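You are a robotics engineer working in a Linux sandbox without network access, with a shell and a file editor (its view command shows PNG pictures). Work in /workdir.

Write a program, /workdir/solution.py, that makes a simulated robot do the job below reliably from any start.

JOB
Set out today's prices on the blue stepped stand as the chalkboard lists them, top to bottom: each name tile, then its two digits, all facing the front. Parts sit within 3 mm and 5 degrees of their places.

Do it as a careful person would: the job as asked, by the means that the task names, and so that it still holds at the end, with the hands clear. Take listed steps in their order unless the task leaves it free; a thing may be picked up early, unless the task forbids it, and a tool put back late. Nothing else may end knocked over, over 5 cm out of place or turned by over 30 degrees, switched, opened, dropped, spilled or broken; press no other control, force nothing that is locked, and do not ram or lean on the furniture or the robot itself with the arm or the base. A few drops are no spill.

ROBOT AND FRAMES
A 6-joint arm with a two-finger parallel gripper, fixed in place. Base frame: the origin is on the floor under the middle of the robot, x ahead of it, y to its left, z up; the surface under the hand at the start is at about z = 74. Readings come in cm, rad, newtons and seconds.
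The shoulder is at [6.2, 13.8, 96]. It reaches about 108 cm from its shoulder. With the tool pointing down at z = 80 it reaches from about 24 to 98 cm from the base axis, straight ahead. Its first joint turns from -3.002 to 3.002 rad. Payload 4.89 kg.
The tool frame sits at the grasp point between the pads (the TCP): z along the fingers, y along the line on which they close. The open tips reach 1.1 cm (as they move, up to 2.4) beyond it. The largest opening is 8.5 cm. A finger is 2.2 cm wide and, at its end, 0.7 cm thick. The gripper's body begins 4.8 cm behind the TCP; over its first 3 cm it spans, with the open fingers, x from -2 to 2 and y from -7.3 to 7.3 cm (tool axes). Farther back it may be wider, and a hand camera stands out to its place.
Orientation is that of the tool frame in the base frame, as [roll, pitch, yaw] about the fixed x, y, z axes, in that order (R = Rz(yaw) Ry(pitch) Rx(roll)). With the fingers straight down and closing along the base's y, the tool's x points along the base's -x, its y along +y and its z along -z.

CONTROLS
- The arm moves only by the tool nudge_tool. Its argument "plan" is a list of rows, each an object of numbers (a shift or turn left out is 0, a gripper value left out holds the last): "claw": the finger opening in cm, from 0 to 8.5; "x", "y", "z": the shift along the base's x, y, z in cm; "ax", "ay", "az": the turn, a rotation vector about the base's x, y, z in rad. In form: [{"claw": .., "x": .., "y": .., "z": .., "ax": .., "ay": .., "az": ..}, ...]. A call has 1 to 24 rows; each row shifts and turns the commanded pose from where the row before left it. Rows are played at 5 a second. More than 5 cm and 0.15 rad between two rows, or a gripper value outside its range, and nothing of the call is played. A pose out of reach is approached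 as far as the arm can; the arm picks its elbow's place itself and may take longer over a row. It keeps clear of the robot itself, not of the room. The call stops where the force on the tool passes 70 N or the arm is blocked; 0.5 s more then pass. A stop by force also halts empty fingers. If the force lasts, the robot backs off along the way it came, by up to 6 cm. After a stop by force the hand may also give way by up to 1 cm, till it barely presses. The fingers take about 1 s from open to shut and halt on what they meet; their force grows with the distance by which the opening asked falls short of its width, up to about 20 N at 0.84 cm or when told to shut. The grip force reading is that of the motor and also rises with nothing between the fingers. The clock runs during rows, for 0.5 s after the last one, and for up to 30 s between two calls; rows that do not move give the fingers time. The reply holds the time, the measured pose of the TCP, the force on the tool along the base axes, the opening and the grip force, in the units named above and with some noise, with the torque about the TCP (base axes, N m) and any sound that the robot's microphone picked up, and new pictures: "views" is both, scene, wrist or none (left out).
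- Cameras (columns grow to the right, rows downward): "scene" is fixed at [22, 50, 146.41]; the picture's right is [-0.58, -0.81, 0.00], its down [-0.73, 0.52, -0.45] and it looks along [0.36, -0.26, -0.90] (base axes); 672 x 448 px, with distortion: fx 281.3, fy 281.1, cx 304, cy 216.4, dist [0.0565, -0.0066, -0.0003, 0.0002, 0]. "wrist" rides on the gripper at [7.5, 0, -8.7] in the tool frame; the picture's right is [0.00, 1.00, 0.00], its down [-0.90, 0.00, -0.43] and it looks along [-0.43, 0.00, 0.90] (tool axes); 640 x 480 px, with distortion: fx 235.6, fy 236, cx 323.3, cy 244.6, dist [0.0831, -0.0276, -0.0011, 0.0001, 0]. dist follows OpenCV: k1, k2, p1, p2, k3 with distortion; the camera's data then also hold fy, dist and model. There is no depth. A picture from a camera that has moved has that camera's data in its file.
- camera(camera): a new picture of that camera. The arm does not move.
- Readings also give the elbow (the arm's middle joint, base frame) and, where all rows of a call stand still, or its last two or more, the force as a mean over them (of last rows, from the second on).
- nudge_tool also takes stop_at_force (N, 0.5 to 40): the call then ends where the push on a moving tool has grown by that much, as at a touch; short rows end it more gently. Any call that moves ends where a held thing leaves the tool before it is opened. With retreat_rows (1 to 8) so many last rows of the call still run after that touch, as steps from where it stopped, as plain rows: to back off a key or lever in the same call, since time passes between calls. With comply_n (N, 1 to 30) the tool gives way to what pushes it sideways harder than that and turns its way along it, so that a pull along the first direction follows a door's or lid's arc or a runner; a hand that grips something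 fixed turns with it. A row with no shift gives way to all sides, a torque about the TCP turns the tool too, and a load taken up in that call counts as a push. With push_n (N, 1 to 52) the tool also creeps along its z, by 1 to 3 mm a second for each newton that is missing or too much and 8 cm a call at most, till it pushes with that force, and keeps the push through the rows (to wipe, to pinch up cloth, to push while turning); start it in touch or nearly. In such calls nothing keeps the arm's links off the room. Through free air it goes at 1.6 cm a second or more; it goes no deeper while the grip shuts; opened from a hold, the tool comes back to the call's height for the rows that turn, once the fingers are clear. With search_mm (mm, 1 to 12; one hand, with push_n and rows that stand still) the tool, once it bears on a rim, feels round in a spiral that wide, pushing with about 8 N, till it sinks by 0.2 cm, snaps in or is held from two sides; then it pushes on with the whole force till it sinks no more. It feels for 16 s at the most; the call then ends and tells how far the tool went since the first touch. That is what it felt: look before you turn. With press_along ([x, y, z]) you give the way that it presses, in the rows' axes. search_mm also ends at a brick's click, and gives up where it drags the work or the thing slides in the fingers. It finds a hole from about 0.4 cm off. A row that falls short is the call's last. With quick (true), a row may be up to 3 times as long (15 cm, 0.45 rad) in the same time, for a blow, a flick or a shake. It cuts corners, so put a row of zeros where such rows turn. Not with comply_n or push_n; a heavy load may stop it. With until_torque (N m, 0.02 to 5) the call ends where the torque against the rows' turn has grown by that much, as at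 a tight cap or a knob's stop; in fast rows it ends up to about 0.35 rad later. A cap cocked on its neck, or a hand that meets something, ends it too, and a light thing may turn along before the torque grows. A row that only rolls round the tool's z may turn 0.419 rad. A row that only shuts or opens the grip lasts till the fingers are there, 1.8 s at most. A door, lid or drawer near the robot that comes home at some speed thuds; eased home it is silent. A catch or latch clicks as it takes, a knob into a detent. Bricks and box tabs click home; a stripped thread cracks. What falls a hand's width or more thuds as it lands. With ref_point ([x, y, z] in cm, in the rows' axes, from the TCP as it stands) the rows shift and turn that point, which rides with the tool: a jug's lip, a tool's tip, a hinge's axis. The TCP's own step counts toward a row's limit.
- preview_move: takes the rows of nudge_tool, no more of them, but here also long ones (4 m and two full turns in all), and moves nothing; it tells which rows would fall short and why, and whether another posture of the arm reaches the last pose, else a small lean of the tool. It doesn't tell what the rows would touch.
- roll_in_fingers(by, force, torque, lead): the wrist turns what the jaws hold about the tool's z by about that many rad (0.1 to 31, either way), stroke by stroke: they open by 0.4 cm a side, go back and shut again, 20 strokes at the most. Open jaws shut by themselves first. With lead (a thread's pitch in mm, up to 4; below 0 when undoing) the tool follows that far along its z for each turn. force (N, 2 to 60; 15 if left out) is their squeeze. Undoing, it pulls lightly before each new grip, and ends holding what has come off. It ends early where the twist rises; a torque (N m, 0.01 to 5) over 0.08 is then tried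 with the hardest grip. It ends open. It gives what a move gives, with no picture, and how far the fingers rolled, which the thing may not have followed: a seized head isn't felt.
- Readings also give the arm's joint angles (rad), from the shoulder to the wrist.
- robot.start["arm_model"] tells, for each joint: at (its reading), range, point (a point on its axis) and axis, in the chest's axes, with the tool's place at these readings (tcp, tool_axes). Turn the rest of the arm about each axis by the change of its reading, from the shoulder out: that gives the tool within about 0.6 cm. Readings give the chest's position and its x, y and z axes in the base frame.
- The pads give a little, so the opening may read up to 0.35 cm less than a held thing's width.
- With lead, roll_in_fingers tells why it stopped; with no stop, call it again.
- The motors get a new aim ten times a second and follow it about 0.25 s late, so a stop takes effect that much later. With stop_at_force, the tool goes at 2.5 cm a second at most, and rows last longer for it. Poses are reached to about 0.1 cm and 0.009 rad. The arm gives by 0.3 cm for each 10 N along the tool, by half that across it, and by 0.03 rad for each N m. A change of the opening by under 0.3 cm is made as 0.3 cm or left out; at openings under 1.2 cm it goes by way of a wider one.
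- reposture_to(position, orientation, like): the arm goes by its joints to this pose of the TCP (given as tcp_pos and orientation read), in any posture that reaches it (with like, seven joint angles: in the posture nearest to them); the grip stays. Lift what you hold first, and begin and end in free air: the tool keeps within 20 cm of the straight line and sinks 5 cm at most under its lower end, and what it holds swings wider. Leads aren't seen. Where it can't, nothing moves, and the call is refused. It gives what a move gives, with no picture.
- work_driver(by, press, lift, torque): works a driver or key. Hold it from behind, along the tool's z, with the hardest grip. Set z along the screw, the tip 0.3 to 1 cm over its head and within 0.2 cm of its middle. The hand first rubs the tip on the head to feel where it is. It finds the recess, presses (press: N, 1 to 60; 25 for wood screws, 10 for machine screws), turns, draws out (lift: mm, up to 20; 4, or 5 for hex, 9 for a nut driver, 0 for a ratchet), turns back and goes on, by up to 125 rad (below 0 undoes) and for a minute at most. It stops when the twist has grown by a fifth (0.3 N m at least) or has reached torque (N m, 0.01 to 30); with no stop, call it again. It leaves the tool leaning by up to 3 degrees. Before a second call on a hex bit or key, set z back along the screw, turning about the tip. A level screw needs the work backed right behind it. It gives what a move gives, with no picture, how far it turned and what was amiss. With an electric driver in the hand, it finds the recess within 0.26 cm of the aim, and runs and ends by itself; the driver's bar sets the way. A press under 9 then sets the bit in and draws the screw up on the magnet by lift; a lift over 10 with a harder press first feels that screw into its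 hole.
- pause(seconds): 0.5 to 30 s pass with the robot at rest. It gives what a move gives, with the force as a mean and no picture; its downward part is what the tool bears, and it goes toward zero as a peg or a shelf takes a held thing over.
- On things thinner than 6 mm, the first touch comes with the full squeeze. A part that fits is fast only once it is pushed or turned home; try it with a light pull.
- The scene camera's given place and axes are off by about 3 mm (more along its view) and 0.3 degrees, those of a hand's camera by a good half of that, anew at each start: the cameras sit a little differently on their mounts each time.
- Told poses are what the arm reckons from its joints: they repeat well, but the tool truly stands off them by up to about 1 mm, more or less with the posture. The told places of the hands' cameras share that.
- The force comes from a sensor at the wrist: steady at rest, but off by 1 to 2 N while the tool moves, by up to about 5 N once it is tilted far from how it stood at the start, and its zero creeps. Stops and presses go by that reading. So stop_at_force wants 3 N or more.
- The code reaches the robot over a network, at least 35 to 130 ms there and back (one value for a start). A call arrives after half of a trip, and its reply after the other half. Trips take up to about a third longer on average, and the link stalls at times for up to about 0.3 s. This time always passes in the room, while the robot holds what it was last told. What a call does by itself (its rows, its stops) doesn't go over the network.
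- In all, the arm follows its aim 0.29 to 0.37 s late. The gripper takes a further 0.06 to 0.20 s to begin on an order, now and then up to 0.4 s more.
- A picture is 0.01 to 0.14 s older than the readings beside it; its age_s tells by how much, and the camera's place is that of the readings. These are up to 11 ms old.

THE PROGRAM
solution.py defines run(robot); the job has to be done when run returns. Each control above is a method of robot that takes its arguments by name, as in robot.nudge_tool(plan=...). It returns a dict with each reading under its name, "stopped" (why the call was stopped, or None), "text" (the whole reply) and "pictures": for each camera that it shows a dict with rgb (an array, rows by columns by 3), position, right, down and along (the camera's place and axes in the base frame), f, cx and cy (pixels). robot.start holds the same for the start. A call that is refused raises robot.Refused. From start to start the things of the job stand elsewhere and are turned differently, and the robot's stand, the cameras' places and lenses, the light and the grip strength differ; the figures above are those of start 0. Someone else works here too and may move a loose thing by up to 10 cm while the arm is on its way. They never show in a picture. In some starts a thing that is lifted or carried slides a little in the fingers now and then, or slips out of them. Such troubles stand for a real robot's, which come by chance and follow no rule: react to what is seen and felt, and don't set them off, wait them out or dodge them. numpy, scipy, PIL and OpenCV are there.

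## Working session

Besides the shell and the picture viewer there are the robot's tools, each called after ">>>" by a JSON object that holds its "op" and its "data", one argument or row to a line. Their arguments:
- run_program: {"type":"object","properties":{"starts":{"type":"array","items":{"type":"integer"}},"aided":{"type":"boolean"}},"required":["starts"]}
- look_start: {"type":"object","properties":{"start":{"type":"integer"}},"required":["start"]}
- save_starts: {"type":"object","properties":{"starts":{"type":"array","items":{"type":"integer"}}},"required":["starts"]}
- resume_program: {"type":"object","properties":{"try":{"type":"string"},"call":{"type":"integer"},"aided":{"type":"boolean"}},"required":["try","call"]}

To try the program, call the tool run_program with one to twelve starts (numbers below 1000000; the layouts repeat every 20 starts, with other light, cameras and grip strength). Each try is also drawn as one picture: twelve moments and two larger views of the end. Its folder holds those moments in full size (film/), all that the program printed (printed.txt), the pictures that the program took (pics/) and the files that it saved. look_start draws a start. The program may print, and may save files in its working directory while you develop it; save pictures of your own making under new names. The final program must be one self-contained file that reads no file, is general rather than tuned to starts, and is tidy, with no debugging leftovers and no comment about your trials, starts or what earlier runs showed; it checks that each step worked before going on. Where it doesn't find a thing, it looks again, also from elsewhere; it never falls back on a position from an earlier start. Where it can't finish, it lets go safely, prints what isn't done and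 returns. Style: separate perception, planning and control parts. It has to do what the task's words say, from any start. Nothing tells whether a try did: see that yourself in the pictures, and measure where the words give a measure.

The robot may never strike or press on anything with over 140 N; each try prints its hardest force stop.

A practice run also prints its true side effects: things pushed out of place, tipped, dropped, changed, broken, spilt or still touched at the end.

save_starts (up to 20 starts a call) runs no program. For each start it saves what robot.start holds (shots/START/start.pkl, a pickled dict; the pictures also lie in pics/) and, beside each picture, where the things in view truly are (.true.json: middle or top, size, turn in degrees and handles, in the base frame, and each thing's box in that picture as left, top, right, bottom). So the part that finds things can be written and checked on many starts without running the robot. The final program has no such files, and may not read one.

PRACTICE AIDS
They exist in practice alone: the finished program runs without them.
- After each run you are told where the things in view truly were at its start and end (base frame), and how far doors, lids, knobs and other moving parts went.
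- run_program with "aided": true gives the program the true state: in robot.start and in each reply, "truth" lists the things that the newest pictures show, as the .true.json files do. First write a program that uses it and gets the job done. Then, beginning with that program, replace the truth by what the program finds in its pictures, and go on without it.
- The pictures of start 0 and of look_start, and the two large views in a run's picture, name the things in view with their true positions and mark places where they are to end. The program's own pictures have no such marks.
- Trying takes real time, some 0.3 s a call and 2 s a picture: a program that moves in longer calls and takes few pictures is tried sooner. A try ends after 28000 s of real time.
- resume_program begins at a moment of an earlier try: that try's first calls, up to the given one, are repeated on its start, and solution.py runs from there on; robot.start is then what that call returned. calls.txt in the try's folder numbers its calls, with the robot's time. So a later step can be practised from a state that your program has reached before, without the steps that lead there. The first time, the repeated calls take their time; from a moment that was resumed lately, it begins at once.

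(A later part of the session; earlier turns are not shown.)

```bash
cd /workdir && cat src/80_survey.py src/90_job.py
```

```text
# =============================================================================================
# Control: looking around
# =============================================================================================

QUARTER = np.pi / 2


class NotDone(Exception):
    """The job cannot go on."""


class Surveyor:
    """Takes the pictures that perception needs, and keeps the world up to date with them."""

    def __init__(self, arm, world):
        self.arm, self.world = arm, world
        self.bearing = 0.0      # in which direction the work lies
        self.gallery = []       # the views that show what the table looks like

    def overview(self, swing=0.0, height=112.0):
        """Three wide views of the table from the hand, held high."""
        views = []
        for side, tilt in ((0.45, 0.3), (0.0, 0.5), (-0.45, 0.3)):
            heading = self.bearing + swing + side
            if self.arm.go(make_pose(turn("z", heading) @ (54, 0, height), hand_rotation(heading, tilt))):
                views.append(self.arm.look())
        return views

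    def survey(self):
        """Find the stand, the board and the racks, and settle which tile goes where."""
        scene = View(self.arm.reply["pictures"]["scene"])
        stand = find_stand([scene, self.arm.view()])
        for swing, height in ((0.0, 112.0), (0.3, 118.0), (-0.3, 118.0), (0.7, 112.0), (-0.7, 112.0)):
            if stand is not None:
                self.bearing = np.arctan2(*carry(stand, STAND_MIDDLE)[1::-1])
            wide = self.overview(swing, height)
            stand = find_stand([scene] + wide)
            if stand is not None and self.sketch(stand, scene, wide) and self.measure_stand(wide):
                break
        else:
            raise NotDone("the stand, the board and the two racks were not all found")
        self.gallery += wide
        for change in (0.0, 0.3, -0.3, 0.55):
            entries = self.read_prices(wide, change)
            if all([self.read_rack(kind, change) for kind in TILE_LENGTH]) and entries:
                chosen = match_tiles(entries, self.world.tiles)
                if chosen:
                    break
        else:
            raise NotDone("the board and the tiles could not be read")
        for slot, tile in chosen.items():
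            tile.slot = slot
        self.world.backdrop = backdrop_colours(self.gallery, self.world)

    def sketch(self, stand, scene, wide):
        """Rough poses of the board and the racks, good enough to keep clear of them."""
        board = find_board(wide)
        racks = {kind: find_rack([scene] + wide, kind, rack_places(kind),
                                 carry(stand, STAND_MIDDLE), 45.0, yaw_of(stand), QUARTER)
                 for kind in TILE_LENGTH}
        if board is None or any(rack is None for rack in racks.values()):
            return False
        world = self.world
        world.stand, world.board, world.racks = stand, fit_board(wide, board).pose, racks
        world.tiles = [Tile(kind, place, pose=shifted(rack, place))
                       for kind, rack in racks.items() for place in rack_places(kind)]
        return True

    def measure_stand(self, wide):
        """Fit the stand, and with it how the hand camera sits on its mount."""
        stand, yaw = self.world.stand, yaw_of(self.world.stand)
        close = self.arm.look_at(carry(stand, STAND_MIDDLE), [
            (yaw, 1.3, 22), (yaw + QUARTER, 1.2, 22), (yaw + 2 * QUARTER, 1.3, 22)])
        if len(close) < 2:
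            return False
        fit = fit_stand(wide + close, centre_stand(close, stand), (6, 4, 2.5, 2),
                        (1, 1, 0, 0, 0, 0.05), self.world.tile_boxes(), self.arm.mount)
        if fit.share < 0.6:
            return False
        self.world.move_stand(fit.pose)
        self.arm.mount = fit.mount
        self.gallery += close
        return True

    def find_stand_again(self):
        wide = self.overview()
        stand = find_stand(wide + [self.arm.scene_view()])
        if stand is not None:
            self.world.move_stand(stand)
        if stand is None or not self.measure_stand(wide):
            raise NotDone("the stand was not found again")

    def read_prices(self, wide, change):
        facing = yaw_of(self.world.board) + QUARTER + change
        views = self.arm.look_at(self.world.board[:3, 3], [(facing, 0.75, 38), (facing + 0.35, 0.55, 40)])
        self.world.board = fit_board(wide + views, self.world.board).pose
        return read_board(views, self.world)

    def measure_rack(self, kind, tiles, change=0.0):
        """Fit a rack by the tiles that stand in it. Returns the views, or None without a fit."""
        rack, places = self.world.racks[kind], np.array([tile.place for tile in tiles])
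        facing = yaw_of(rack) + QUARTER + change
        views = self.arm.look_at(carry(rack, (0, 0, 3.4)), [(facing, 1.35, 29)])
        for side in (-6, 6):
            views += self.arm.look_at(carry(rack, (side, 0, 3.4)), [(facing, 0.92, 25)])
        rack = find_rack(views, kind, places, rack[:2, 3], 13.0, yaw_of(rack), 0.6) if views else None
        fit = None if rack is None else fit_rack(views, kind, rack, places)
        if fit is None or not fit.good:
            return None
        self.world.racks[kind] = fit.pose
        for tile in tiles:
            tile.pose = self.world.home(tile)
        return views

    def read_rack(self, kind, change):
        """Learn the paint and the print of each tile in a rack, from the side that shows it."""
        tiles = [tile for tile in self.world.tiles if tile.kind == kind]
        for _ in range(2):
            views = self.measure_rack(kind, tiles, change)
            if views is None:
                return False
            self.gallery += views
            for tile in tiles:
                tile.paint = paint_colours(views, tile, self.world)
                tile.print = tile_ink(views, tile, tile.pose, self.world)
            if 2 * sum(lettering(tile.print) is not None for tile in tiles) > len(tiles):
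                return True
            self.world.racks[kind] = self.world.racks[kind] @ upright(0, 0, 0, np.pi)
        return False

    def confirm(self, tile, views):
        """Whether these views show the tile about where it is thought to be; refines its pose."""
        fit = track_tile(views, tile, tile.pose, self.world, resting_wander(tile.pose))
        if fit.good and agree(fit.pose, tile.pose, 0.7, 12):
            tile.pose = fit.pose
            return True
        return False

    def check_grip(self, move):
        """Look how the held tile sits in the fingers, and note it in the move. False if unclear."""
        self.arm.shoot()
        tile, tool = move.tile, self.arm.pose
        fit = track_tile([self.arm.view(between_fingers=True)], tile, tool @ np.linalg.inv(move.grip),
                         self.world, gripped_wander(move.grip), SAGS)
        if fit.good:
            move.grip = np.linalg.inv(fit.pose) @ tool
            self.arm.load = tile.box(np.linalg.inv(move.grip))
        return fit.good

    def check_stand(self):
        """The stand as the last picture shows it, or None where it is not as thought."""
        cover = self.world.tile_boxes() + self.arm.load.at(self.arm.pose)
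        fit = fit_stand([self.arm.view()], self.world.stand, (4, 2.5, 2),
                        (0.15, 0.15, 0.05, 0, 0, 0.003), cover)
        return fit.pose if fit.share > 0.55 or fit.seen < 10 else None

    def find_again(self, tile):
        """Look for a mislaid tile: in its rack, near where it was last seen, then all over."""
        if np.linalg.norm(tile.last_seen - self.world.home(tile)[:3, 3]) < 1.0:
            views = self.measure_rack(tile.kind, self.world.in_rack(tile.kind) + [tile])
            if views and self.confirm(tile, views) and shows_print(views, tile, self.world):
                return True
            tile.pose = None
        tried = []
        for views in self.searches(tile.last_seen):
            found = [(np.linalg.norm(place - tile.last_seen) - 30 * score, place) for view in views
                     for score, place in stray_places(view, tile, self.world)]
            for _, place in sorted(found, key=lambda entry: entry[0])[:4]:
                if all(np.linalg.norm(place - old) > 3.0 for old in tried):
                    tried.append(place)
                    if self.examine(tile, place):
                        return True
        return False

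    def searches(self, place):
        heading = np.arctan2(place[1], place[0])
        yield self.arm.look_at(place, [(heading, 1.35, 30)])
        yield self.arm.look_at(place, [(heading + side, 1.0, 32) for side in (-1.6, 1.6)])
        yield self.overview()
        yield self.overview(0.7) + self.overview(-0.7) + [self.arm.scene_view()]

    def examine(self, tile, place):
        """Find how a tile lies near this place, and which way round. False if it is not there."""
        heading, views = np.arctan2(place[1], place[0]), []
        for sides in ((0.0, -1.2, 1.2), (2.3, -2.3)):
            views += self.arm.look_at(place, [(heading + side, 1.1, 23) for side in sides])
            fit = solve_tile(views, tile, self.world, place) if len(views) > 1 else None
            if fit is None or fit.fill < 0 or fit.share < 0.3:
                return False
            if fit.good and fit.share > 0.55 and self.world.has_room(tile, fit.pose):
                tile.pose = settled(fit.pose, tile.half)
                return self.read_tile(tile, views)
        return False

    def read_tile(self, tile, views):
        """Settle which way round a tile is. False where its print shows it to be another one."""
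        world = self.world
        tile.pose, tile.up_known = orient_tile(views, tile, tile.pose, world)
        for back in (tile.pose[:3, 1], -tile.pose[:3, 1]):
            if not tile.up_known and abs(back[2]) < 0.8:
                wish = (np.arctan2(back[1], back[0]), 0.8, 21)
                views = views + self.arm.look_at(tile.pose[:3, 3], [wish])
                tile.pose, tile.up_known = orient_tile(views, tile, tile.pose, world)
        real = identify(views, tile, world)
        if real is not tile:
            pose = tile.pose
            tile.mislay(tile.last_seen)
            real.pose, real.up_known = orient_tile(views, real, pose, world)
        return real is tile

    def inspect(self):
        """Look over the stand and the spare tiles; mislay each that is not seen as it should be."""
        world = self.world
        groups = [([tile for tile in world.others() if tile.slot], world.stand, STAND_MIDDLE)]
        groups += [([tile for tile in world.others() if not tile.slot and tile.kind == kind],
                    rack, (0, 0, 3.4)) for kind, rack in world.racks.items()]
        for tiles, frame, middle in groups:
            facing = yaw_of(frame) + QUARTER
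            views = self.arm.look_at(carry(frame, middle), [(facing + side, 0.85, 29) for side in (-0.4, 0.4)])
            for tile in tiles if views else ():
                if not shows_print(views, tile, world):
                    tile.mislay(tile.pose[:3, 3])


# =============================================================================================
# Control: handling the tiles
# =============================================================================================

CARRY_Z = TABLE_Z + RACK_FLOOR + TILE_HIGH + 2.3    # a carried tile's foot clears the racks' tiles
MOVES_PER_TILE, TRIES_PER_SLOT, ROUNDS = 20, 4, 3


class Setter:
    """Brings tiles to their goals."""

    def __init__(self, arm, planner, surveyor, world):
        self.arm, self.planner, self.surveyor, self.world = arm, planner, surveyor, world

    def bring(self, tile):
        """Get a tile to its goal from wherever and however it lies. True if it then stands so."""
        setbacks = Counter()
        for _ in range(MOVES_PER_TILE):
            if tile.pose is None and not self.surveyor.find_again(tile):
                break
            if self.world.in_place(tile):
                return True
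            means, move = self.planner.next_move(tile, setbacks)
            if move is None:
                break
            if self.nudge(move) if isinstance(move, Nudge) else self.transfer(move):
                setbacks.clear()
            else:
                setbacks[means] += 1
            if move.tile is not tile and move.tile.pose is None:
                self.surveyor.find_again(move.tile)
        return self.world.in_place(tile)

    def come_to(self, tile, grip, opening):
        """Look at a tile from close by, then bring the fingers to it. Returns the pose aimed at.

        Returns None where the tile is not seen as thought. Either way it then counts as mislaid.
        """
        arm, tool = self.arm, None
        if (arm.go(shifted(tile.pose @ grip, (0, 0, -HOVER)), opening)
                and self.surveyor.confirm(tile, [arm.look()])):
            tool = tile.pose @ grip
            arm.home_in(shifted(tool, (0, 0, -3.0)))
            arm.follow([tool], stride=0.4, stop_at_force=5)
        tile.mislay(tile.pose[:3, 3])
        return tool

    def nudge(self, nudge):
        """Drag or push a tile. True if it is then found to have moved."""
        arm, tile, before = self.arm, nudge.tile, nudge.tile.pose
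        tool = self.come_to(tile, nudge.tool, 0.0)
        if tool is None:
            return False
        if apart(arm.pose, tool) < 0.8:
            if nudge.pressed:
                arm.drag(nudge.shift)
            else:
                arm.follow([make_pose(nudge.shift) @ arm.aim], stride=0.2, stop_at_force=6)
            tile.mislay(tile.last_seen + 0.7 * nudge.shift)
        arm.follow([shifted(arm.aim, (0, 0, -HOVER))], stride=2.0)
        return self.surveyor.find_again(tile) and not agree(tile.pose, before, 0.7, 8)

    def transfer(self, move):
        return self.take(move) and self.set_down(move)

    def take(self, move):
        """Grip and lift a tile. True if the fingers got hold of it."""
        arm, tile = self.arm, move.tile
        lift = max(CARRY_Z - lowest_point(tile.pose, tile.half), 3.0)
        tool = self.come_to(tile, move.grip, move.opening)
        if tool is None:
            return False
        if apart(arm.pose, tool) < 0.4:
            arm.set_fingers(0)
        if not arm.holds(move.width) or apart(arm.pose, tool) > 0.6:
            self.let_go(move.opening)
            return False
        arm.load = tile.box(np.linalg.inv(move.grip))
        arm.follow([raised(tool, 2.5), self.planner.lifted(tool, tool[2, 3] + lift)], stride=2.5)
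        return True

    def let_go(self, opening):
        self.arm.set_fingers(opening)
        self.arm.load = Boxes()
        self.arm.follow([shifted(self.arm.aim, (0, 0, -HOVER))], stride=2.0)

    def set_down(self, move):
        """Stand the held tile where the move says (True) or, failing that, on the bare table."""
        arm, wanted = self.arm, move.spot
        for attempt in range(2 * TRIES_PER_SLOT):
            if not arm.holds(move.width):
                break
            if attempt == TRIES_PER_SLOT or not self.planner.can_set(move):
                move.spot = self.planner.parking_spot(move, arm.aim)
                if move.spot is None:
                    break
            if self.try_to_set(move, attempt):
                self.release(move)
                return move.spot is wanted
        move.tile.mislay(np.r_[arm.pose[:2, 3], TABLE_Z + 3.0])
        if arm.holds(move.width):
            self.abandon(move.opening)
        else:
            arm.load = Boxes()
            arm.follow([self.planner.lifted(arm.aim, arm.aim[2, 3] + 3.0)])
        return False

    def try_to_set(self, move, attempt):
        """Lower the held tile. True if it is then felt to stand right; else it is raised again."""
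        arm, world, surveyor, tile = self.arm, self.world, self.surveyor, move.tile
        to_slot = move.spot is None and tile.slot is not None
        target = move.target(world)
        if not arm.go(raised(target @ move.grip, OVER + 0.5 * attempt), to_slot=to_slot and not attempt):
            return False
        seen = surveyor.check_grip(move)
        if not arm.holds(move.width) or not self.planner.can_set(move) or (to_slot and not seen):
            return False
        if to_slot:
            stand = surveyor.check_stand()
            if stand is None:
                surveyor.find_stand_again()
                return False
            target = seated_pose(stand, *tile.slot)
        tool = target @ move.grip
        foot = carry(np.linalg.inv(tool), np.r_[target[:2, 3], lowest_point(target, tile.half)])
        down = self.lower(tool, foot, SLOT_DEEP if move.spot is None else 0.0, feel=attempt > 0)
        if arm.holds(move.width) and not down:
            arm.follow([raised(arm.aim, 2.5)], stride=1.0)
        return arm.holds(move.width) and down

    def lower(self, tool, foot, depth, feel):
        """Go down by touch, through a rim `depth` higher if there is one. True on the floor."""
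        arm = self.arm

        def height():
            return arm.pose[2, 3] - tool[2, 3]

        if not arm.home_in(raised(tool, depth + 0.6 if depth else 1.5), foot):
            return False
        if depth:
            arm.follow([raised(tool, depth - 0.6)], stride=0.2, stop_at_force=3.5)
            if height() > depth - 0.4 and feel and arm.opening > 1.0:
                arm.feel_for_slot()
            if height() > depth - 0.4:
                return False
        for beyond in (0.2, 0.2 + MOST_SLIDE):
            lowest = raised(arm.aim, -height() - beyond)
            if not arm.follow([lowest], stride=0.2, stop_at_force=5 if depth else 3.5):
                return height() < (0.35 if depth else 1.5)
        return False

    def release(self, move):
        """Let go of a tile that stands, and look whether it stays so."""
        tile = move.tile
        self.let_go(move.width + RELEASE if move.spot is None else move.opening)
        tile.pose = move.target(self.world)
        if not self.surveyor.confirm(tile, [self.arm.look()]):
            tile.mislay(tile.pose[:3, 3])
        elif not tile.up_known:
            self.surveyor.read_tile(tile, [])

    def abandon(self, opening):
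        """Lower what the hand holds till it touches, on the bare table if it can, and let go."""
        arm = self.arm
        arm.go(make_pose((*carry(self.world.stand, (6, -14, 0))[:2], CARRY_Z + 10), arm.aim[:3, :3]))
        arm.follow([raised(arm.aim, TABLE_Z - arm.aim[2, 3])], stride=0.3, stop_at_force=3.5)
        self.let_go(opening)


# =============================================================================================
# The job
# =============================================================================================

def undone(world):
    """The tiles that are not as they should be: those for the stand in order, then spares."""
    return sorted((tile for tile in world.tiles if not world.in_place(tile)),
                  key=lambda tile: (-tile.slot[0], tile.slot[1]) if tile.slot else (1, 0))


def set_out(setter, world):
    """Bring each tile in turn. One that cannot be brought waits till the others are done."""
    failures = Counter()
    for _ in range(2 * len(world.tiles)):
        tile = min(undone(world), key=lambda tile: failures[tile], default=None)
        if tile is None or failures[tile] > 1:
            return
        failures[tile] += not setter.bring(tile)


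def describe(tile):
    if tile.slot is None:
        return f"a spare {tile.kind} tile is not back in its rack"
    part = ("name", "first digit", "second digit")[tile.slot[1]]
    return f"the {part} of line {STEPS - tile.slot[0]} is not in its slot"


def run(robot):
    world = World()
    planner = Planner(Kinematics(robot.start), world)
    arm = Arm(robot, planner)
    surveyor = Surveyor(arm, world)
    setter = Setter(arm, planner, surveyor, world)
    problems = []
    try:
        surveyor.survey()
        for _ in range(ROUNDS):
            set_out(setter, world)
            surveyor.inspect()
            if not undone(world):
                break
    except (NotDone, robot.Refused) as trouble:
        problems.append(str(trouble))
        if len(arm.load.poses):
            setter.abandon(arm.opening + 1.0)
    arm.go(planner.kinematics.rest_tool)
    problems += [describe(tile) for tile in undone(world)]
    print("Not done: " + "; ".join(problems) if problems else "The prices are set out.")
```

```bash
cd /workdir && awk 'length>100{print FILENAME":"FNR": "length}' src/*.py; cat dev/mk.sh; cat dev/ed.py; cat dev/sum.sh; dev/mk.sh final; python -m pyflakes solution.py 2>&1 | head; python - <<'E'
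import ast,re
s=open('/workdir/solution.py').read()
t=ast.parse(s)
names=[]
for n in ast.walk(t):
    if isinstance(n,(ast.FunctionDef,ast.ClassDef)): names.append(n.name)
for n in t.body:
    if isinstance(n,ast.Assign):
        for x in ast.walk(n.targets[0]):
            if isinstance(x,ast.Name): names.append(x.id)
    if isinstance(n,(ast.Import,ast.ImportFrom)): names+= [a.asname or a.name for a in n.names]
print([n for n in names if len(re.findall(r'\b'+n+r'\b',s))<2])
E
```

```text
src/15_world.py:67: 101
src/20_views.py:171: 102
src/20_views.py:236: 103
src/20_views.py:241: 103
src/30_fixtures.py:43: 102
src/30_fixtures.py:58: 105
src/40_tiles.py:161: 101
src/45_racks.py:51: 106
src/50_reading.py:21: 106
src/50_reading.py:36: 105
src/50_reading.py:146: 101
src/65_plan.py:211: 102
src/65_plan.py:223: 113
src/65_plan.py:307: 101
src/70_ctl.py:62: 101
src/80_survey.py:27: 106
src/80_survey.py:35: 102
src/80_survey.py:97: 106
src/80_survey.py:108: 102
src/80_survey.py:145: 102
src/80_survey.py:221: 111
src/90_job.py:115: 105
src/90_job.py:167: 101
#!/bin/bash
# usage: mk.sh final | mk.sh None | mk.sh "(chance, first row, last row)"
cd /workdir
if [ "$1" = final ]; then cat src/*.py > solution.py; else (cat src/*.py; sed "s/DROPS_HERE/$1/" dev/wrap.py) > solution.py; fi
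python -c "import ast;ast.parse(open('solution.py').read())" && python -m pyflakes solution.py 2>/dev/null | head
def _p(f): return '/workdir/'+f if '.' in f else f'/workdir/src/{f}.py'
def sub(f,a,b):
    f=_p(f);s=open(f).read(); assert s.count(a)==1,(f,a,s.count(a)); open(f,'w').write(s.replace(a,b))
def cut(f,a,b,new):
    f=_p(f);s=open(f).read();i=s.index(a);j=s.index(b,i) if b else len(s);open(f,'w').write(s[:i]+new+s[j:])
#!/bin/bash
# the unusual lines of a run's log
for d in "$@"; do echo "== $d"; grep -vE "home_in|search_pose|fit_stand share (0.[7-9]|1.0).*deg $|(confirm|check_grip).*share (0.[6-9]|1.0).*fill (0.[6-9]|1.0).*d \[-?[01]\.[0-9], -?[01]\.[0-9], -?[01]\.[0-9]\]|lower ok|STOP.*try_to_set/lower.*changed by|MOVE.*,77.40,.*known True w1.4 o3.4.*tilt 0 to None" $d/out.txt | sed 's/up\[-\?0.0, -\?0.0, 1.0\]/U/g' | cut -c1-${W:-190} | head -${N:-60}; done
python3.13: No module named pyflakes
['run', '__add__']
```

```bash
cd /workdir && ls dev | tr '\n' ' '; cat dev/trace*.py 2>/dev/null | head -150; grep -h -A3 "match_tiles" runs/01[034]_*/out.txt | cut -c1-260 | head -30
```

```text
aided.py base.py built.py cam.py cands.pkl draw.py ed.py fitstand0.py gripset.pkl instest.py layouts.pkl lib.py logger.py m.png m0.png m2.png m4.png mk.sh mkset.py mont.py resume.py sc0.png sc12.png sc18.png sc6.png sim.py simres.pkl slide.py src_v1 stand_006_start0.pkl stand_006_start11.pkl stand_008_start1.pkl stand_008_start2.pkl stand_008_start3.pkl stand_008_start4.pkl stand_008_start5.pkl stand_008_start6.pkl sum.sh t1.py t10.py t11.py t12.py t13.py t14.py t15.py t16.py t17.py t18.py t19.py t2.py t20.py t21.py t22.py t23.py t24.py t25.py t3.py t30.py t31.py t32.pkl t32.py t33.py t34.py t4.py t40.py t41.py t42.py t43.py t44.py t45.py t46.py t47.py t48.py t49.py t5.py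 t6.py t7.py t8.py t9.py wr0.png wr12.png wr18.png wr6.png wrap.py 
```

```bash
cd /workdir && cat dev/wrap.py; cat dev/lib.py | head -70; head -22 runs/014_start2/out.txt | cut -c1-330
```

```text
# ------------------------------------------------------------------ development wrapper
import pickle as _pk, inspect as _ins, contextlib as _ctx, traceback as _tb, time as _time, functools as _ft
_DROPS = DROPS_HERE
_S = {}
def _ps(p): return None if p is None else f'({p[0,3]:.2f},{p[1,3]:.2f},{p[2,3]:.2f},y{np.degrees(yaw_of(p)):.1f},up{np.round(p[2,:3],2).tolist()})'
def _tag():
    names=[f.function for f in _ins.stack(0)][2:]
    return '/'.join(n for n in names[::-1] if n not in('run','_run','w','play','follow','shoot','look','keep','nudge_tool','<module>','<listcomp>','main','runpy') and not n.startswith('_'))
def _tn(t): return f'{t.kind[0]}{_S["world"].tiles.index(t)}{t.slot}'
class Spy:
    def __init__(s,robot): s.r=robot; s.start=robot.start; s.Refused=robot.Refused; s.log=[]; s.last=robot.start; s.keep(robot.start,{})
    def keep(s,r,kw):
        q={k:v for k,v in r.items() if k!='pictures'}
        q['pictures']={k:{a:b for a,b in p.items() if a!='rgb'} for k,p in r.get('pictures',{}).items()}
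        q['tag']=_tag() or 'start'; q['kw']=kw; s.log.append(q); s.last=r
        if q['pictures'] and 'world' in _S:
            w=_S['world'];q['world']=dict(stand=w.stand,board=w.board,racks=dict(w.racks),tiles=[(t.pose,t.up_known) for t in w.tiles],mount=_S['arm'].mount if 'arm' in _S else None,cur=_S.get('cur'),grip=_S['move'].grip if _S.get('move') else None)
        if r.get('stopped'): print(f'    [{len(s.log)-1}] STOP',q['tag'][-40:],r['clock'],r['stopped'][:70],r['tcp_pos'],r['wrist_force'],r['width'])
        return r
    def nudge_tool(s,**kw):
        if _DROPS and _S.get('drop') and ('try_to_set/go' in _tag() or _tag().endswith('take') and 'stop_at_force' not in kw and len(_S['arm'].load.poses)) :
            n=_S['drop']-len(kw['plan'])
            if n<=0:
                k=max(_S['drop']-1,0);plan=kw['plan'];_S['drop']=0
                if k: s.keep(s.r.nudge_tool(plan=plan[:k]),dict(plan=plan[:k]))
                print('    DEV opens the fingers at',s.last['tcp_pos'])
                rows=[dict(plan[k],claw=min(8.5,s.last['width']+1.5))]+plan[k+1:k+3]
                s.keep(s.r.nudge_tool(plan=rows),dict(plan=rows))
                r=s.keep(s.r.nudge_tool(plan=[dict(z=2.)]),dict(plan=[dict(z=2.)]));r['stopped']='dev drop';return r
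            _S['drop']=n
        return s.keep(s.r.nudge_tool(**kw),kw)
    def camera(s,**kw): return s.keep(s.r.camera(**kw),kw)
def _log(owner,name,fmt):
    g=globals();f=getattr(owner,name) if owner else g[name]
    def w(*a,**k):
        t=_time.process_time();r=f(*a,**k)
        m=fmt(a,r)
        if m: print(f'  [{len(_S["spy"].log)-1}] {name}',m,f'{_time.process_time()-t:.1f}s' if _time.process_time()-t>.5 else '',flush=True)
        return r
    setattr(owner,name,w) if owner else g.__setitem__(name,w)
def _fit(f): return f'share {f.share:.2f} n{f.matched} fill {f.fill:.2f}'+('' if f.good else ' BAD')
def _d(a,b):
    d=np.linalg.inv(a)@b;return f'd {np.round(d[:3,3]*10,1).tolist()}mm {np.round(np.degrees(Rotation.from_matrix(d[:3,:3]).as_rotvec()),1).tolist()}deg'
_log(None,'track_tile',lambda a,r:f'{_ins.stack(0)[3].function}/{_ins.stack(0)[2].function} {_tn(a[1])} {_fit(r)} {_d(a[2],r.pose)}')
_log(None,'solve_tile',lambda a,r:f'{_tn(a[1])} {len(a[0])} views {_fit(r)} {_ps(r.pose)} gap {a[1].box(r.pose).gaps(a[2].boxes(a[1]))[0]:.2f}')
_log(None,'stray_places',lambda a,r:str([(round(s,2),p.round().tolist()) for s,p in r]))
_log(None,'orient_tile',lambda a,r:f'{_ps(r[0])} {r[1]} {[round(ink_likeness(tile_ink(a[0],a[1],a[2]@h,a[3]),a[1].print),2) for h in HALF_TURNS]}')
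_log(None,'fit_stand',lambda a,r:f'{_fit(r)} {_d(a[1],r.pose)}'+('' if r.mount is None else f' {_ps(r.pose)} mount {r.mount.round(3).tolist()}'))
_log(None,'fit_board',lambda a,r:f'{_fit(r)} {_ps(r.pose)}')
_log(None,'fit_rack',lambda a,r:f'{a[1]} {len(a[0])} views {_fit(r)} {_ps(r.pose)} {_d(a[2],r.pose)}')
_log(None,'search_pose',lambda a,r:f'{_ins.stack(0)[2].function} {r[0]:.2f} {_ps(r[1])}' if a[7]<.5 else '')
_log(None,'linear_sum_assignment',lambda a,r:f'costs {a[0][r].round(2).tolist()} cols {r[1].tolist()} next {[round(float(min(c for c in row if c>v+1e-9)),2) if (row>v).any() else 0 for row,v in zip(a[0],a[0][r])]}')
_log(None,'read_board',lambda a,r:'' if r else 'NONE')
_log(Planner,'route',lambda a,r:'' if r else f'NONE {_ps(a[1])} {_ps(a[2])}')
_log(Planner,'vantage',lambda a,r:'' if r is not None else f'NONE {a[1].round(1)} {a[2:5]}')
_log(Planner,'can_set',lambda a,r:'' if r or _ins.stack(0)[2].function=='direct_move' else 'NO')
_log(Planner,'parking_spot',lambda a,r:str(_ps(r)))
_log(None,'shows_print',lambda a,r:(lambda l:f'{_tn(a[1])} {l:.2f} {r}' if l<.88 or not r else '')(ink_likeness(tile_ink(a[0],a[1],a[1].pose,a[2]),a[1].print)))
_log(Arm,'home_in',lambda a,r:f'{((carry(a[0].pose,a[2])-carry(a[1],a[2]))*10).round(1)}' if _ins.stack(0)[2].function=='lower' else '')
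_log(Setter,'lower',lambda a,r:f'{"ok" if r else "FAILED"} {_d(a[1],a[0].arm.pose)} F {a[0].arm.reply["wrist_force"]}')
_log(Arm,'feel_for_slot',lambda a,r:a[0].reply['text'].split('\n')[-1][:120])
_rng=np.random.default_rng(int(_time.time()))
def _nm(a,r):
    me,r=r;t=a[1] if r is None else r.tile
    if isinstance(r,Nudge): return f'DRAG {me.__name__} {_tn(t)} from {_ps(t.pose)} by {r.shift.round(1)}'
    _S['cur']=_S['world'].tiles.index(t);_S['move']=r
    if _DROPS and r is not None and r.spot is None and t not in _S.setdefault('dropped',[]) and _rng.random()<_DROPS[0]:
        _S['dropped'].append(t);_S['drop']=int(_rng.integers(*_DROPS[1:]))
    else: _S['drop']=0
    return f'MOVE {me.__name__[:3]} {_tn(t)} t={_S["spy"].last["clock"]} from {_ps(t.pose)} known {t.up_known} '+('NONE' if r is None else f'w{r.width:.1f} o{r.opening:.1f} side {r.grip[0,0]:.1f} tilt {np.degrees(tilt_of(t.pose@r.grip)):.0f} to {_ps(r.spot)}')
_log(Planner,'next_move',_nm)
_si=Setter.__init__
def _init(s,arm,planner,surveyor,world): _S.update(arm=arm,world=world);_si(s,arm,planner,surveyor,world)
Setter.__init__=_init
_run=run
def run(robot):
    spy=_S['spy']=Spy(robot)
    with open('out.txt','w') as o, _ctx.redirect_stdout(o):
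        try: _run(spy)
        except Exception: print('CRASH',_tb.format_exc())
        finally:
            w=_S['world'];print('END clock',spy.last['clock'],'calls',len(spy.log))
            _pk.dump(spy.log,open('log.pkl','wb'))
            _pk.dump(dict(stand=w.stand,board=w.board,racks=w.racks,backdrop=w.backdrop,mount=_S['arm'].mount,tiles=[dict(t.__dict__,paint=None if t.paint is None else t.paint.astype(np.float32)) for t in w.tiles]),open('world.pkl','wb'))
    print(''.join(open('out.txt').readlines()[-2:])[:400])
import glob,pickle,json,time,sys,os
_src=''.join(open(f).read() for f in sorted(glob.glob('/workdir/src/*.py')))
open('/workdir/dev/built.py','w').write(_src)
sys.path.insert(0,'/workdir/dev')
from built import *
import built
def views_of(r,mount=None):
    V={}
    for k,p in r['pictures'].items():
        V[k]=View(p,[carry(tool_pose(r),c) for c in hand_parts(r['width'])],mount) if k=='wrist' else View(p)
    return V
def start(i): return pickle.load(open(f'/workdir/shots/{i}/start.pkl','rb'))
def save(f,im):
    im=np.clip(im,0,255).astype(np.uint8); cv2.imwrite(f,im[...,::-1] if im.ndim==3 else im)
def mont(ims,cols):
    h=max(i.shape[0] for i in ims);w=max(i.shape[1] for i in ims)
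    ims=[np.dstack([i]*3) if i.ndim==2 else i for i in ims]
    ims=[np.pad(i,((0,h-i.shape[0]+2),(0,w-i.shape[1]+2),(0,0))) for i in ims]
    while len(ims)%cols: ims.append(np.zeros_like(ims[0]))
    return np.vstack([np.hstack(ims[i:i+cols]) for i in range(0,len(ims),cols)])
def dots(im,px,col,r=1):
    for p in px.reshape(-1,2): cv2.circle(im,(int(round(p[0])),int(round(p[1]))),r,col,-1)
def ps(p): return None if p is None else f'({p[0,3]:.2f},{p[1,3]:.2f},{p[2,3]:.2f},{np.degrees(yaw_of(p)):.1f})'
np.set_printoptions(precision=3,suppress=True,linewidth=170)
def load_log(run):
    run=run if run.startswith('/') else '/workdir/runs/'+run
    L=pickle.load(open(run+'/log.pkl','rb'))
    files={c:sorted(glob.glob(f'{run}/pics/*_{c}.png'),key=lambda f:int(os.path.basename(f).split('_')[0])) for c in ('wrist','scene')}
    k={'wrist':0,'scene':0}
    for r in L:
        for c,p in r['pictures'].items():
            for j in range(k[c],min(k[c]+6,len(files[c]))):
                f=files[c][j]
                if np.allclose(json.load(open(f[:-4]+'.json'))['position'],p['position'],atol=.02): p['file']=f;k[c]=j+1;break
    return L
def pics(L,pat=''):
    import re
    return [r for r in L if 'wrist' in r['pictures'] and re.search(pat,r['tag'])]
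def wv(r,mount=None,cam='wrist',palm=False):
    p=dict(r['pictures'][cam]);p['rgb']=cv2.imread(p['file'])[...,::-1]
    return View(p,[carry(tool_pose(r),c) for c in hand_parts(r['width'])[:1 if palm else 99]],mount) if cam=='wrist' else View(p)
def label(im,t):
    im=np.ascontiguousarray(np.clip(im,0,255).astype(np.uint8));cv2.putText(im,t,(4,16),0,.55,(255,255,0),2);return im
RUNS=['006_start0','006_start11']+[f'008_start{i}' for i in range(1,7)]
def stand_of(run): return pickle.load(open(f'/workdir/dev/stand_{run}.pkl','rb'))
def tpose(t): return upright(*t['centre'],np.radians(t['yaw']))
def truth0(L):
    """first sighting of each tile in its rack"""
    T=[]
    for r in pics(L,'start|survey|stand|board|rack'):
        for t in r['truth']:
            if 'tile' in t['name'] and 'rack' not in t['name'] and not any(np.allclose(t['centre'],k['centre'],atol=.5) for k in T): T.append(t)
    return T
def rack_of(T,kind):
    T=[t for t in T if ('name' in t['name'])==(kind=='name')]
    c=np.mean([t['centre'] for t in T],0);y=np.radians(T[0]['yaw'])
    P=np.array([t['centre'] for t in T])-c
    loc=P@turn('z',y);ideal=np.c_[np.round(loc[:,0]/3.3)*3.3,np.round(loc[:,1]/7)*7]
    y+=np.arctan2((ideal[:,0]*loc[:,1]-ideal[:,1]*loc[:,0]).sum(),(ideal*loc[:,:2]).sum())
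    return upright(c[0],c[1],74,y)
def kind_of(t): return 'name' if 'name' in t['name'] else 'digit'
def true_world(run):
    L=load_log(run);p,m=stand_of(run);T=truth0(L)
    w=World(stand=p,racks={k:rack_of(T,k) for k in('name','digit')})
    w.tiles=[Tile(kind_of(t),carry(np.linalg.inv(w.racks[kind_of(t)]),t['centre']),None,tpose(t)) for t in T]
    V=[wv(r,m) for r in pics(L,'survey|stand|rack')]
    for t,q in zip(w.tiles,T): t.name=q['name'];t.paint=paint_colours(V[6:],t,w)
    w.backdrop=backdrop_colours(V,w)
    return L,w,m
def draw_box(im,v,pose,half,col=(0,255,255),k=1,off=(0,0)):
  [0] search_pose find_stand 0.86 (48.60,36.80,77.00,y-43.0,up[-0.0, 0.0, 1.0]) 
  [6] search_pose find_stand 0.87 (48.40,36.80,77.00,y-45.0,up[-0.0, 0.0, 1.0]) 
  [6] search_pose find_board 1.02 (90.60,37.35,89.85,y-40.0,up[-0.0, 0.0, 1.0]) 
  [6] search_pose find_rack 0.78 (43.46,61.74,74.00,y-34.2,up[-0.0, 0.0, 1.0]) 
  [6] search_pose find_rack 0.83 (72.86,12.19,74.00,y-24.0,up[-0.0, 0.0, 1.0]) 
  [6] fit_board share 0.81 n216 fill 1.00 (89.83,37.39,89.80,y-41.1,up[-0.0, 0.0, 1.0]) 
  [12] search_pose centre_stand 1.49 (48.60,36.20,77.00,y-45.0,up[-0.0, 0.0, 1.0]) 
  [12] fit_stand share 0.93 n1589 fill 1.00 d [-0.0, 0.2, 0.0]mm [0.0, 0.0, 0.0]deg (48.61,36.22,77.00,y-45.0,up[0.0, 0.0, 1.0]) mount [0.097, -0.015, -0.13, 0.0, -0.0, 0.001] 
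  [16] fit_board share 0.88 n467 fill 1.00 (89.64,37.35,89.87,y-41.0,up[-0.0, 0.0, 1.0]) 
  [22] search_pose find_rack 0.84 (42.96,61.99,74.00,y-35.5,up[-0.0, 0.0, 1.0]) 
  [22] fit_rack name 3 views share 0.86 n1179 fill 1.00 (42.73,61.83,74.00,y-35.7,up[0.0, 0.0, 1.0]) d [-0.9, -2.6, 0.0]mm [0.0, 0.0, -0.2]deg 0.7s
  [28] search_pose find_rack 0.91 (72.56,11.19,74.00,y-22.7,up[-0.0, 0.0, 1.0]) 
  [28] fit_rack digit 3 views share 0.80 n1591 fill 1.00 (72.70,11.70,74.00,y-23.0,up[0.0, 0.0, 1.0]) d [-0.7, 5.3, 0.0]mm [0.0, 0.0, -0.3]deg 1.2s
  [28] linear_sum_assignment costs [0.45, 0.21, 0.25, 0.23, 0.26] cols [3, 4, 0, 5, 1] next [0.75, 0.6, 0.75, 0.84, 0.82] 
  [28] linear_sum_assignment costs [0.08, 0.22, 0.16, 0.17, 0.1, 0.08, 0.09, 0.08, 0.18, 0.17] cols [3, 4, 8, 10, 7, 6, 5, 1, 9, 0] next [0.64, 0.83, 0.22, 0.61, 0.73, 0.62, 1.19, 0.85, 0.26, 0.19] 
  [28] next_move MOVE dir n1(4, 0) t=50.0 from (37.45,65.62,77.40,y-35.7,up[0.0, 0.0, 1.0]) known True w1.4 o3.4 side 1.0 tilt 0 to None 
  [30] track_tile come_to/confirm n1(4, 0) share 0.77 n59 fill 0.92 d [-0.1, 0.3, 0.0]mm [0.0, 0.0, -0.2]deg 
  [39] track_tile try_to_set/check_grip n1(4, 0) share 0.77 n59 fill 0.94 d [0.4, -0.2, 0.3]mm [0.1, -0.6, -0.1]deg 
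  [39] fit_stand share 0.92 n233 fill 1.00 d [0.3, 0.1, 0.4]mm [0.0, 0.0, -0.0]deg 
  [43] home_in [ 1.   0.1 -0. ] 
    [46] STOP bring/transfer/set_down/try_to_set/lower 81.1 stopped in row 3: the force on the tool changed by as much as was aske [61.1, 48.68, 90.54] [0.0, 0.1, 0.4] 1.4
  [46] lower ok d [-0.1, -0.1, -0.3]mm [-0.3, 0.5, 0.1]deg F [0.0, 0.1, 0.4] 
```

```bash
cd /workdir && grep -H "linear_sum" runs/0{09,10,11,13,14}_*/out.txt | sed 's/runs\///; s/\/out.txt.*costs/ /; s/cols.*next/N/' | cut -c1-170; cat runs/014_start2/printed.txt | head; ls runs/014_start2
```

```text
009_start0  [0.3, 0.22, 0.28, 0.24, 0.29] N [0.76, 0.59, 0.71, 0.85, 0.81] 
009_start0  [0.29, 0.43, 0.41, 0.17, 0.28, 0.18, 0.11, 0.18, 0.26, 0.37] N [0.73, 0.83, 0.46, 0.22, 0.82, 0.63, 1.11, 0.89, 0.58, 0.41] 
010_start18  [0.31, 0.21, 0.26, 0.26, 0.26] N [0.77, 0.61, 0.79, 0.84, 0.8] 
010_start18  [0.06, 0.21, 0.11, 0.07, 0.12, 0.07, 0.07, 0.18, 0.12, 0.14] N [0.61, 0.81, 0.15, 0.18, 0.65, 0.55, 1.23, 0.83, 0.63, 0.17] 
010_start4  [0.31, 0.21, 0.28, 0.26, 0.25] N [0.77, 0.59, 0.75, 0.85, 0.81] 
010_start4  [0.11, 0.08, 0.09, 0.05, 0.02, 0.07, 0.05, 0.11, 0.06, 0.06] N [0.58, 0.09, 0.11, 0.65, 0.82, 0.6, 1.2, 0.76, 0.09, 0.08] 
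010_start6  [0.38, 0.21, 0.27, 0.23, 0.3] N [0.74, 0.73, 0.73, 0.82, 0.87] 
010_start6  [0.17, 0.39, 0.28, 0.29, 0.17, 0.2, 0.15, 0.41, 0.28, 0.35] N [0.72, 1.02, 0.38, 0.65, 0.54, 0.66, 1.06, 0.9, 0.28, 0.37] 
011_start1  [0.38, 0.22, 0.27, 0.22, 0.27] N [0.75, 0.58, 0.73, 0.88, 0.86] 
011_start1  [0.13, 0.1, 0.11, 0.09, 0.04, 0.1, 0.07, 0.09, 0.11, 0.14] N [0.59, 0.12, 0.12, 0.12, 0.72, 0.55, 1.32, 0.81, 0.12, 0.15] 
011_start11  [0.28, 0.24, 0.26, 0.24, 0.25] N [0.76, 0.6, 0.74, 0.86, 0.82] 
011_start11  [0.1, 0.23, 0.26, 0.3, 0.06, 0.17, 0.09, 0.26, 0.22, 0.27] N [0.69, 0.29, 0.94, 0.66, 0.68, 0.67, 1.02, 0.82, 0.28, 0.32] 
011_start13  [0.31, 0.25, 0.27, 0.21, 0.28] N [0.73, 0.59, 0.74, 0.81, 0.84] 
011_start13  [0.18, 0.29, 0.3, 0.25, 0.2, 0.22, 0.17, 0.35, 0.27, 0.34] N [0.72, 0.34, 0.36, 0.26, 0.64, 0.71, 1.13, 0.77, 0.65, 0.89] 
011_start2  [0.54, 0.24, 0.27, 0.22, 0.26] N [0.78, 0.59, 0.75, 0.86, 0.8] 
011_start2  [0.06, 0.17, 0.28, 0.12, 0.08, 0.08, 0.04, 0.1, 0.16, 0.17] N [0.65, 0.19, 0.8, 0.61, 0.73, 0.63, 1.3, 0.85, 0.17, 0.27] 
011_start3  [0.3, 0.21, 0.28, 0.23, 0.28] N [0.74, 0.62, 0.73, 0.87, 0.79] 
011_start3  [0.18, 0.15, 0.18, 0.14, 0.07, 0.16, 0.12, 0.22, 0.22, 0.24] N [0.68, 0.21, 0.21, 0.19, 0.71, 0.61, 1.12, 0.82, 0.61, 0.27] 
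011_start5  [0.41, 0.19, 0.27, 0.26, 0.27] N [0.74, 0.59, 0.76, 0.87, 0.85] 
011_start5  [0.15, 0.13, 0.18, 0.28, 0.06, 0.1, 0.09, 0.2, 0.18, 0.11] N [0.67, 0.17, 0.88, 0.62, 0.7, 0.58, 1.17, 0.82, 0.27, 0.19] 
013_start11  [0.31, 0.24, 0.25, 0.24, 0.27] N [0.74, 0.62, 0.76, 0.83, 0.77] 
013_start11  [0.15, 0.27, 0.19, 0.18, 0.08, 0.14, 0.12, 0.31, 0.19, 0.23] N [0.71, 0.27, 0.21, 0.19, 0.67, 0.61, 1.14, 0.75, 0.64, 0.89] 
013_start2  [0.52, 0.23, 0.26, 0.23, 0.31] N [0.79, 0.59, 0.75, 0.87, 0.83] 
013_start2  [0.11, 0.17, 0.16, 0.13, 0.08, 0.07, 0.04, 0.11, 0.1, 0.15] N [0.68, 0.83, 0.2, 0.66, 0.71, 0.55, 1.22, 0.9, 0.16, 0.16] 
013_start7  [0.3, 0.24, 0.27, 0.23, 0.26] N [0.79, 0.58, 0.74, 0.86, 0.86] 
013_start7  [0.15, 0.14, 0.15, 0.1, 0.16, 0.12, 0.08, 0.15, 0.11, 0.15] N [0.63, 0.15, 0.16, 0.67, 0.66, 0.56, 1.28, 0.85, 0.12, 0.17] 
013_start8  [0.29, 0.25, 0.3, 0.27, 0.3] N [0.79, 0.66, 0.72, 0.86, 0.8] 
013_start8  [0.23, 0.4, 0.34, 0.3, 0.3, 0.21, 0.13, 0.37, 0.33, 0.34] N [0.64, 0.4, 0.36, 0.4, 0.63, 0.68, 1.01, 0.9, 0.7, 0.36] 
014_start10  [0.3, 0.22, 0.27, 0.24, 0.26] N [0.73, 0.57, 0.71, 0.85, 0.82] 
014_start10  [0.14, 0.15, 0.17, 0.15, 0.14, 0.14, 0.08, 0.23, 0.19, 0.16] N [0.64, 0.16, 0.17, 0.15, 0.62, 0.62, 1.23, 0.81, 0.62, 0.17] 
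014_start12  [0.3, 0.25, 0.28, 0.23, 0.25] N [0.77, 0.62, 0.72, 0.88, 0.81] 
014_start12  [0.11, 0.14, 0.18, 0.13, 0.04, 0.11, 0.11, 0.16, 0.13, 0.13] N [0.66, 0.15, 0.19, 0.15, 0.65, 0.61, 1.05, 0.82, 0.62, 0.19] 
014_start14  [0.3, 0.22, 0.26, 0.24, 0.28] N [0.73, 0.61, 0.73, 0.87, 0.85] 
014_start14  [0.14, 0.17, 0.21, 0.17, 0.07, 0.1, 0.1, 0.23, 0.19, 0.19] N [0.72, 0.19, 0.82, 0.18, 0.66, 0.77, 1.09, 0.87, 0.62, 0.2] 
014_start19  [0.29, 0.24, 0.26, 0.26, 0.25] N [0.78, 0.61, 0.75, 0.85, 0.81] 
014_start19  [0.12, 0.2, 0.23, 0.19, 0.12, 0.17, 0.11, 0.29, 0.26, 0.21] N [0.68, 0.21, 0.9, 0.21, 0.73, 0.69, 1.11, 0.84, 0.65, 0.22] 
014_start2  [0.45, 0.21, 0.25, 0.23, 0.26] N [0.75, 0.6, 0.75, 0.84, 0.82] 
014_start2  [0.08, 0.22, 0.16, 0.17, 0.1, 0.08, 0.09, 0.08, 0.18, 0.17] N [0.64, 0.83, 0.22, 0.61, 0.73, 0.62, 1.19, 0.85, 0.26, 0.19] 
014_start9  [0.32, 0.22, 0.27, 0.25, 0.27] N [0.73, 0.56, 0.72, 0.86, 0.82] 
014_start9  [0.11, 0.12, 0.14, 0.09, 0.05, 0.07, 0.08, 0.13, 0.15, 0.18] N [0.59, 0.12, 0.14, 0.6, 0.7, 0.57, 1.2, 0.8, 0.17, 0.19] 
The prices are set out.
END clock 502.5 calls 308

calls.txt
film
film.png
log.pkl
out.txt
pics
printed.txt
solution.py
world.pkl
```

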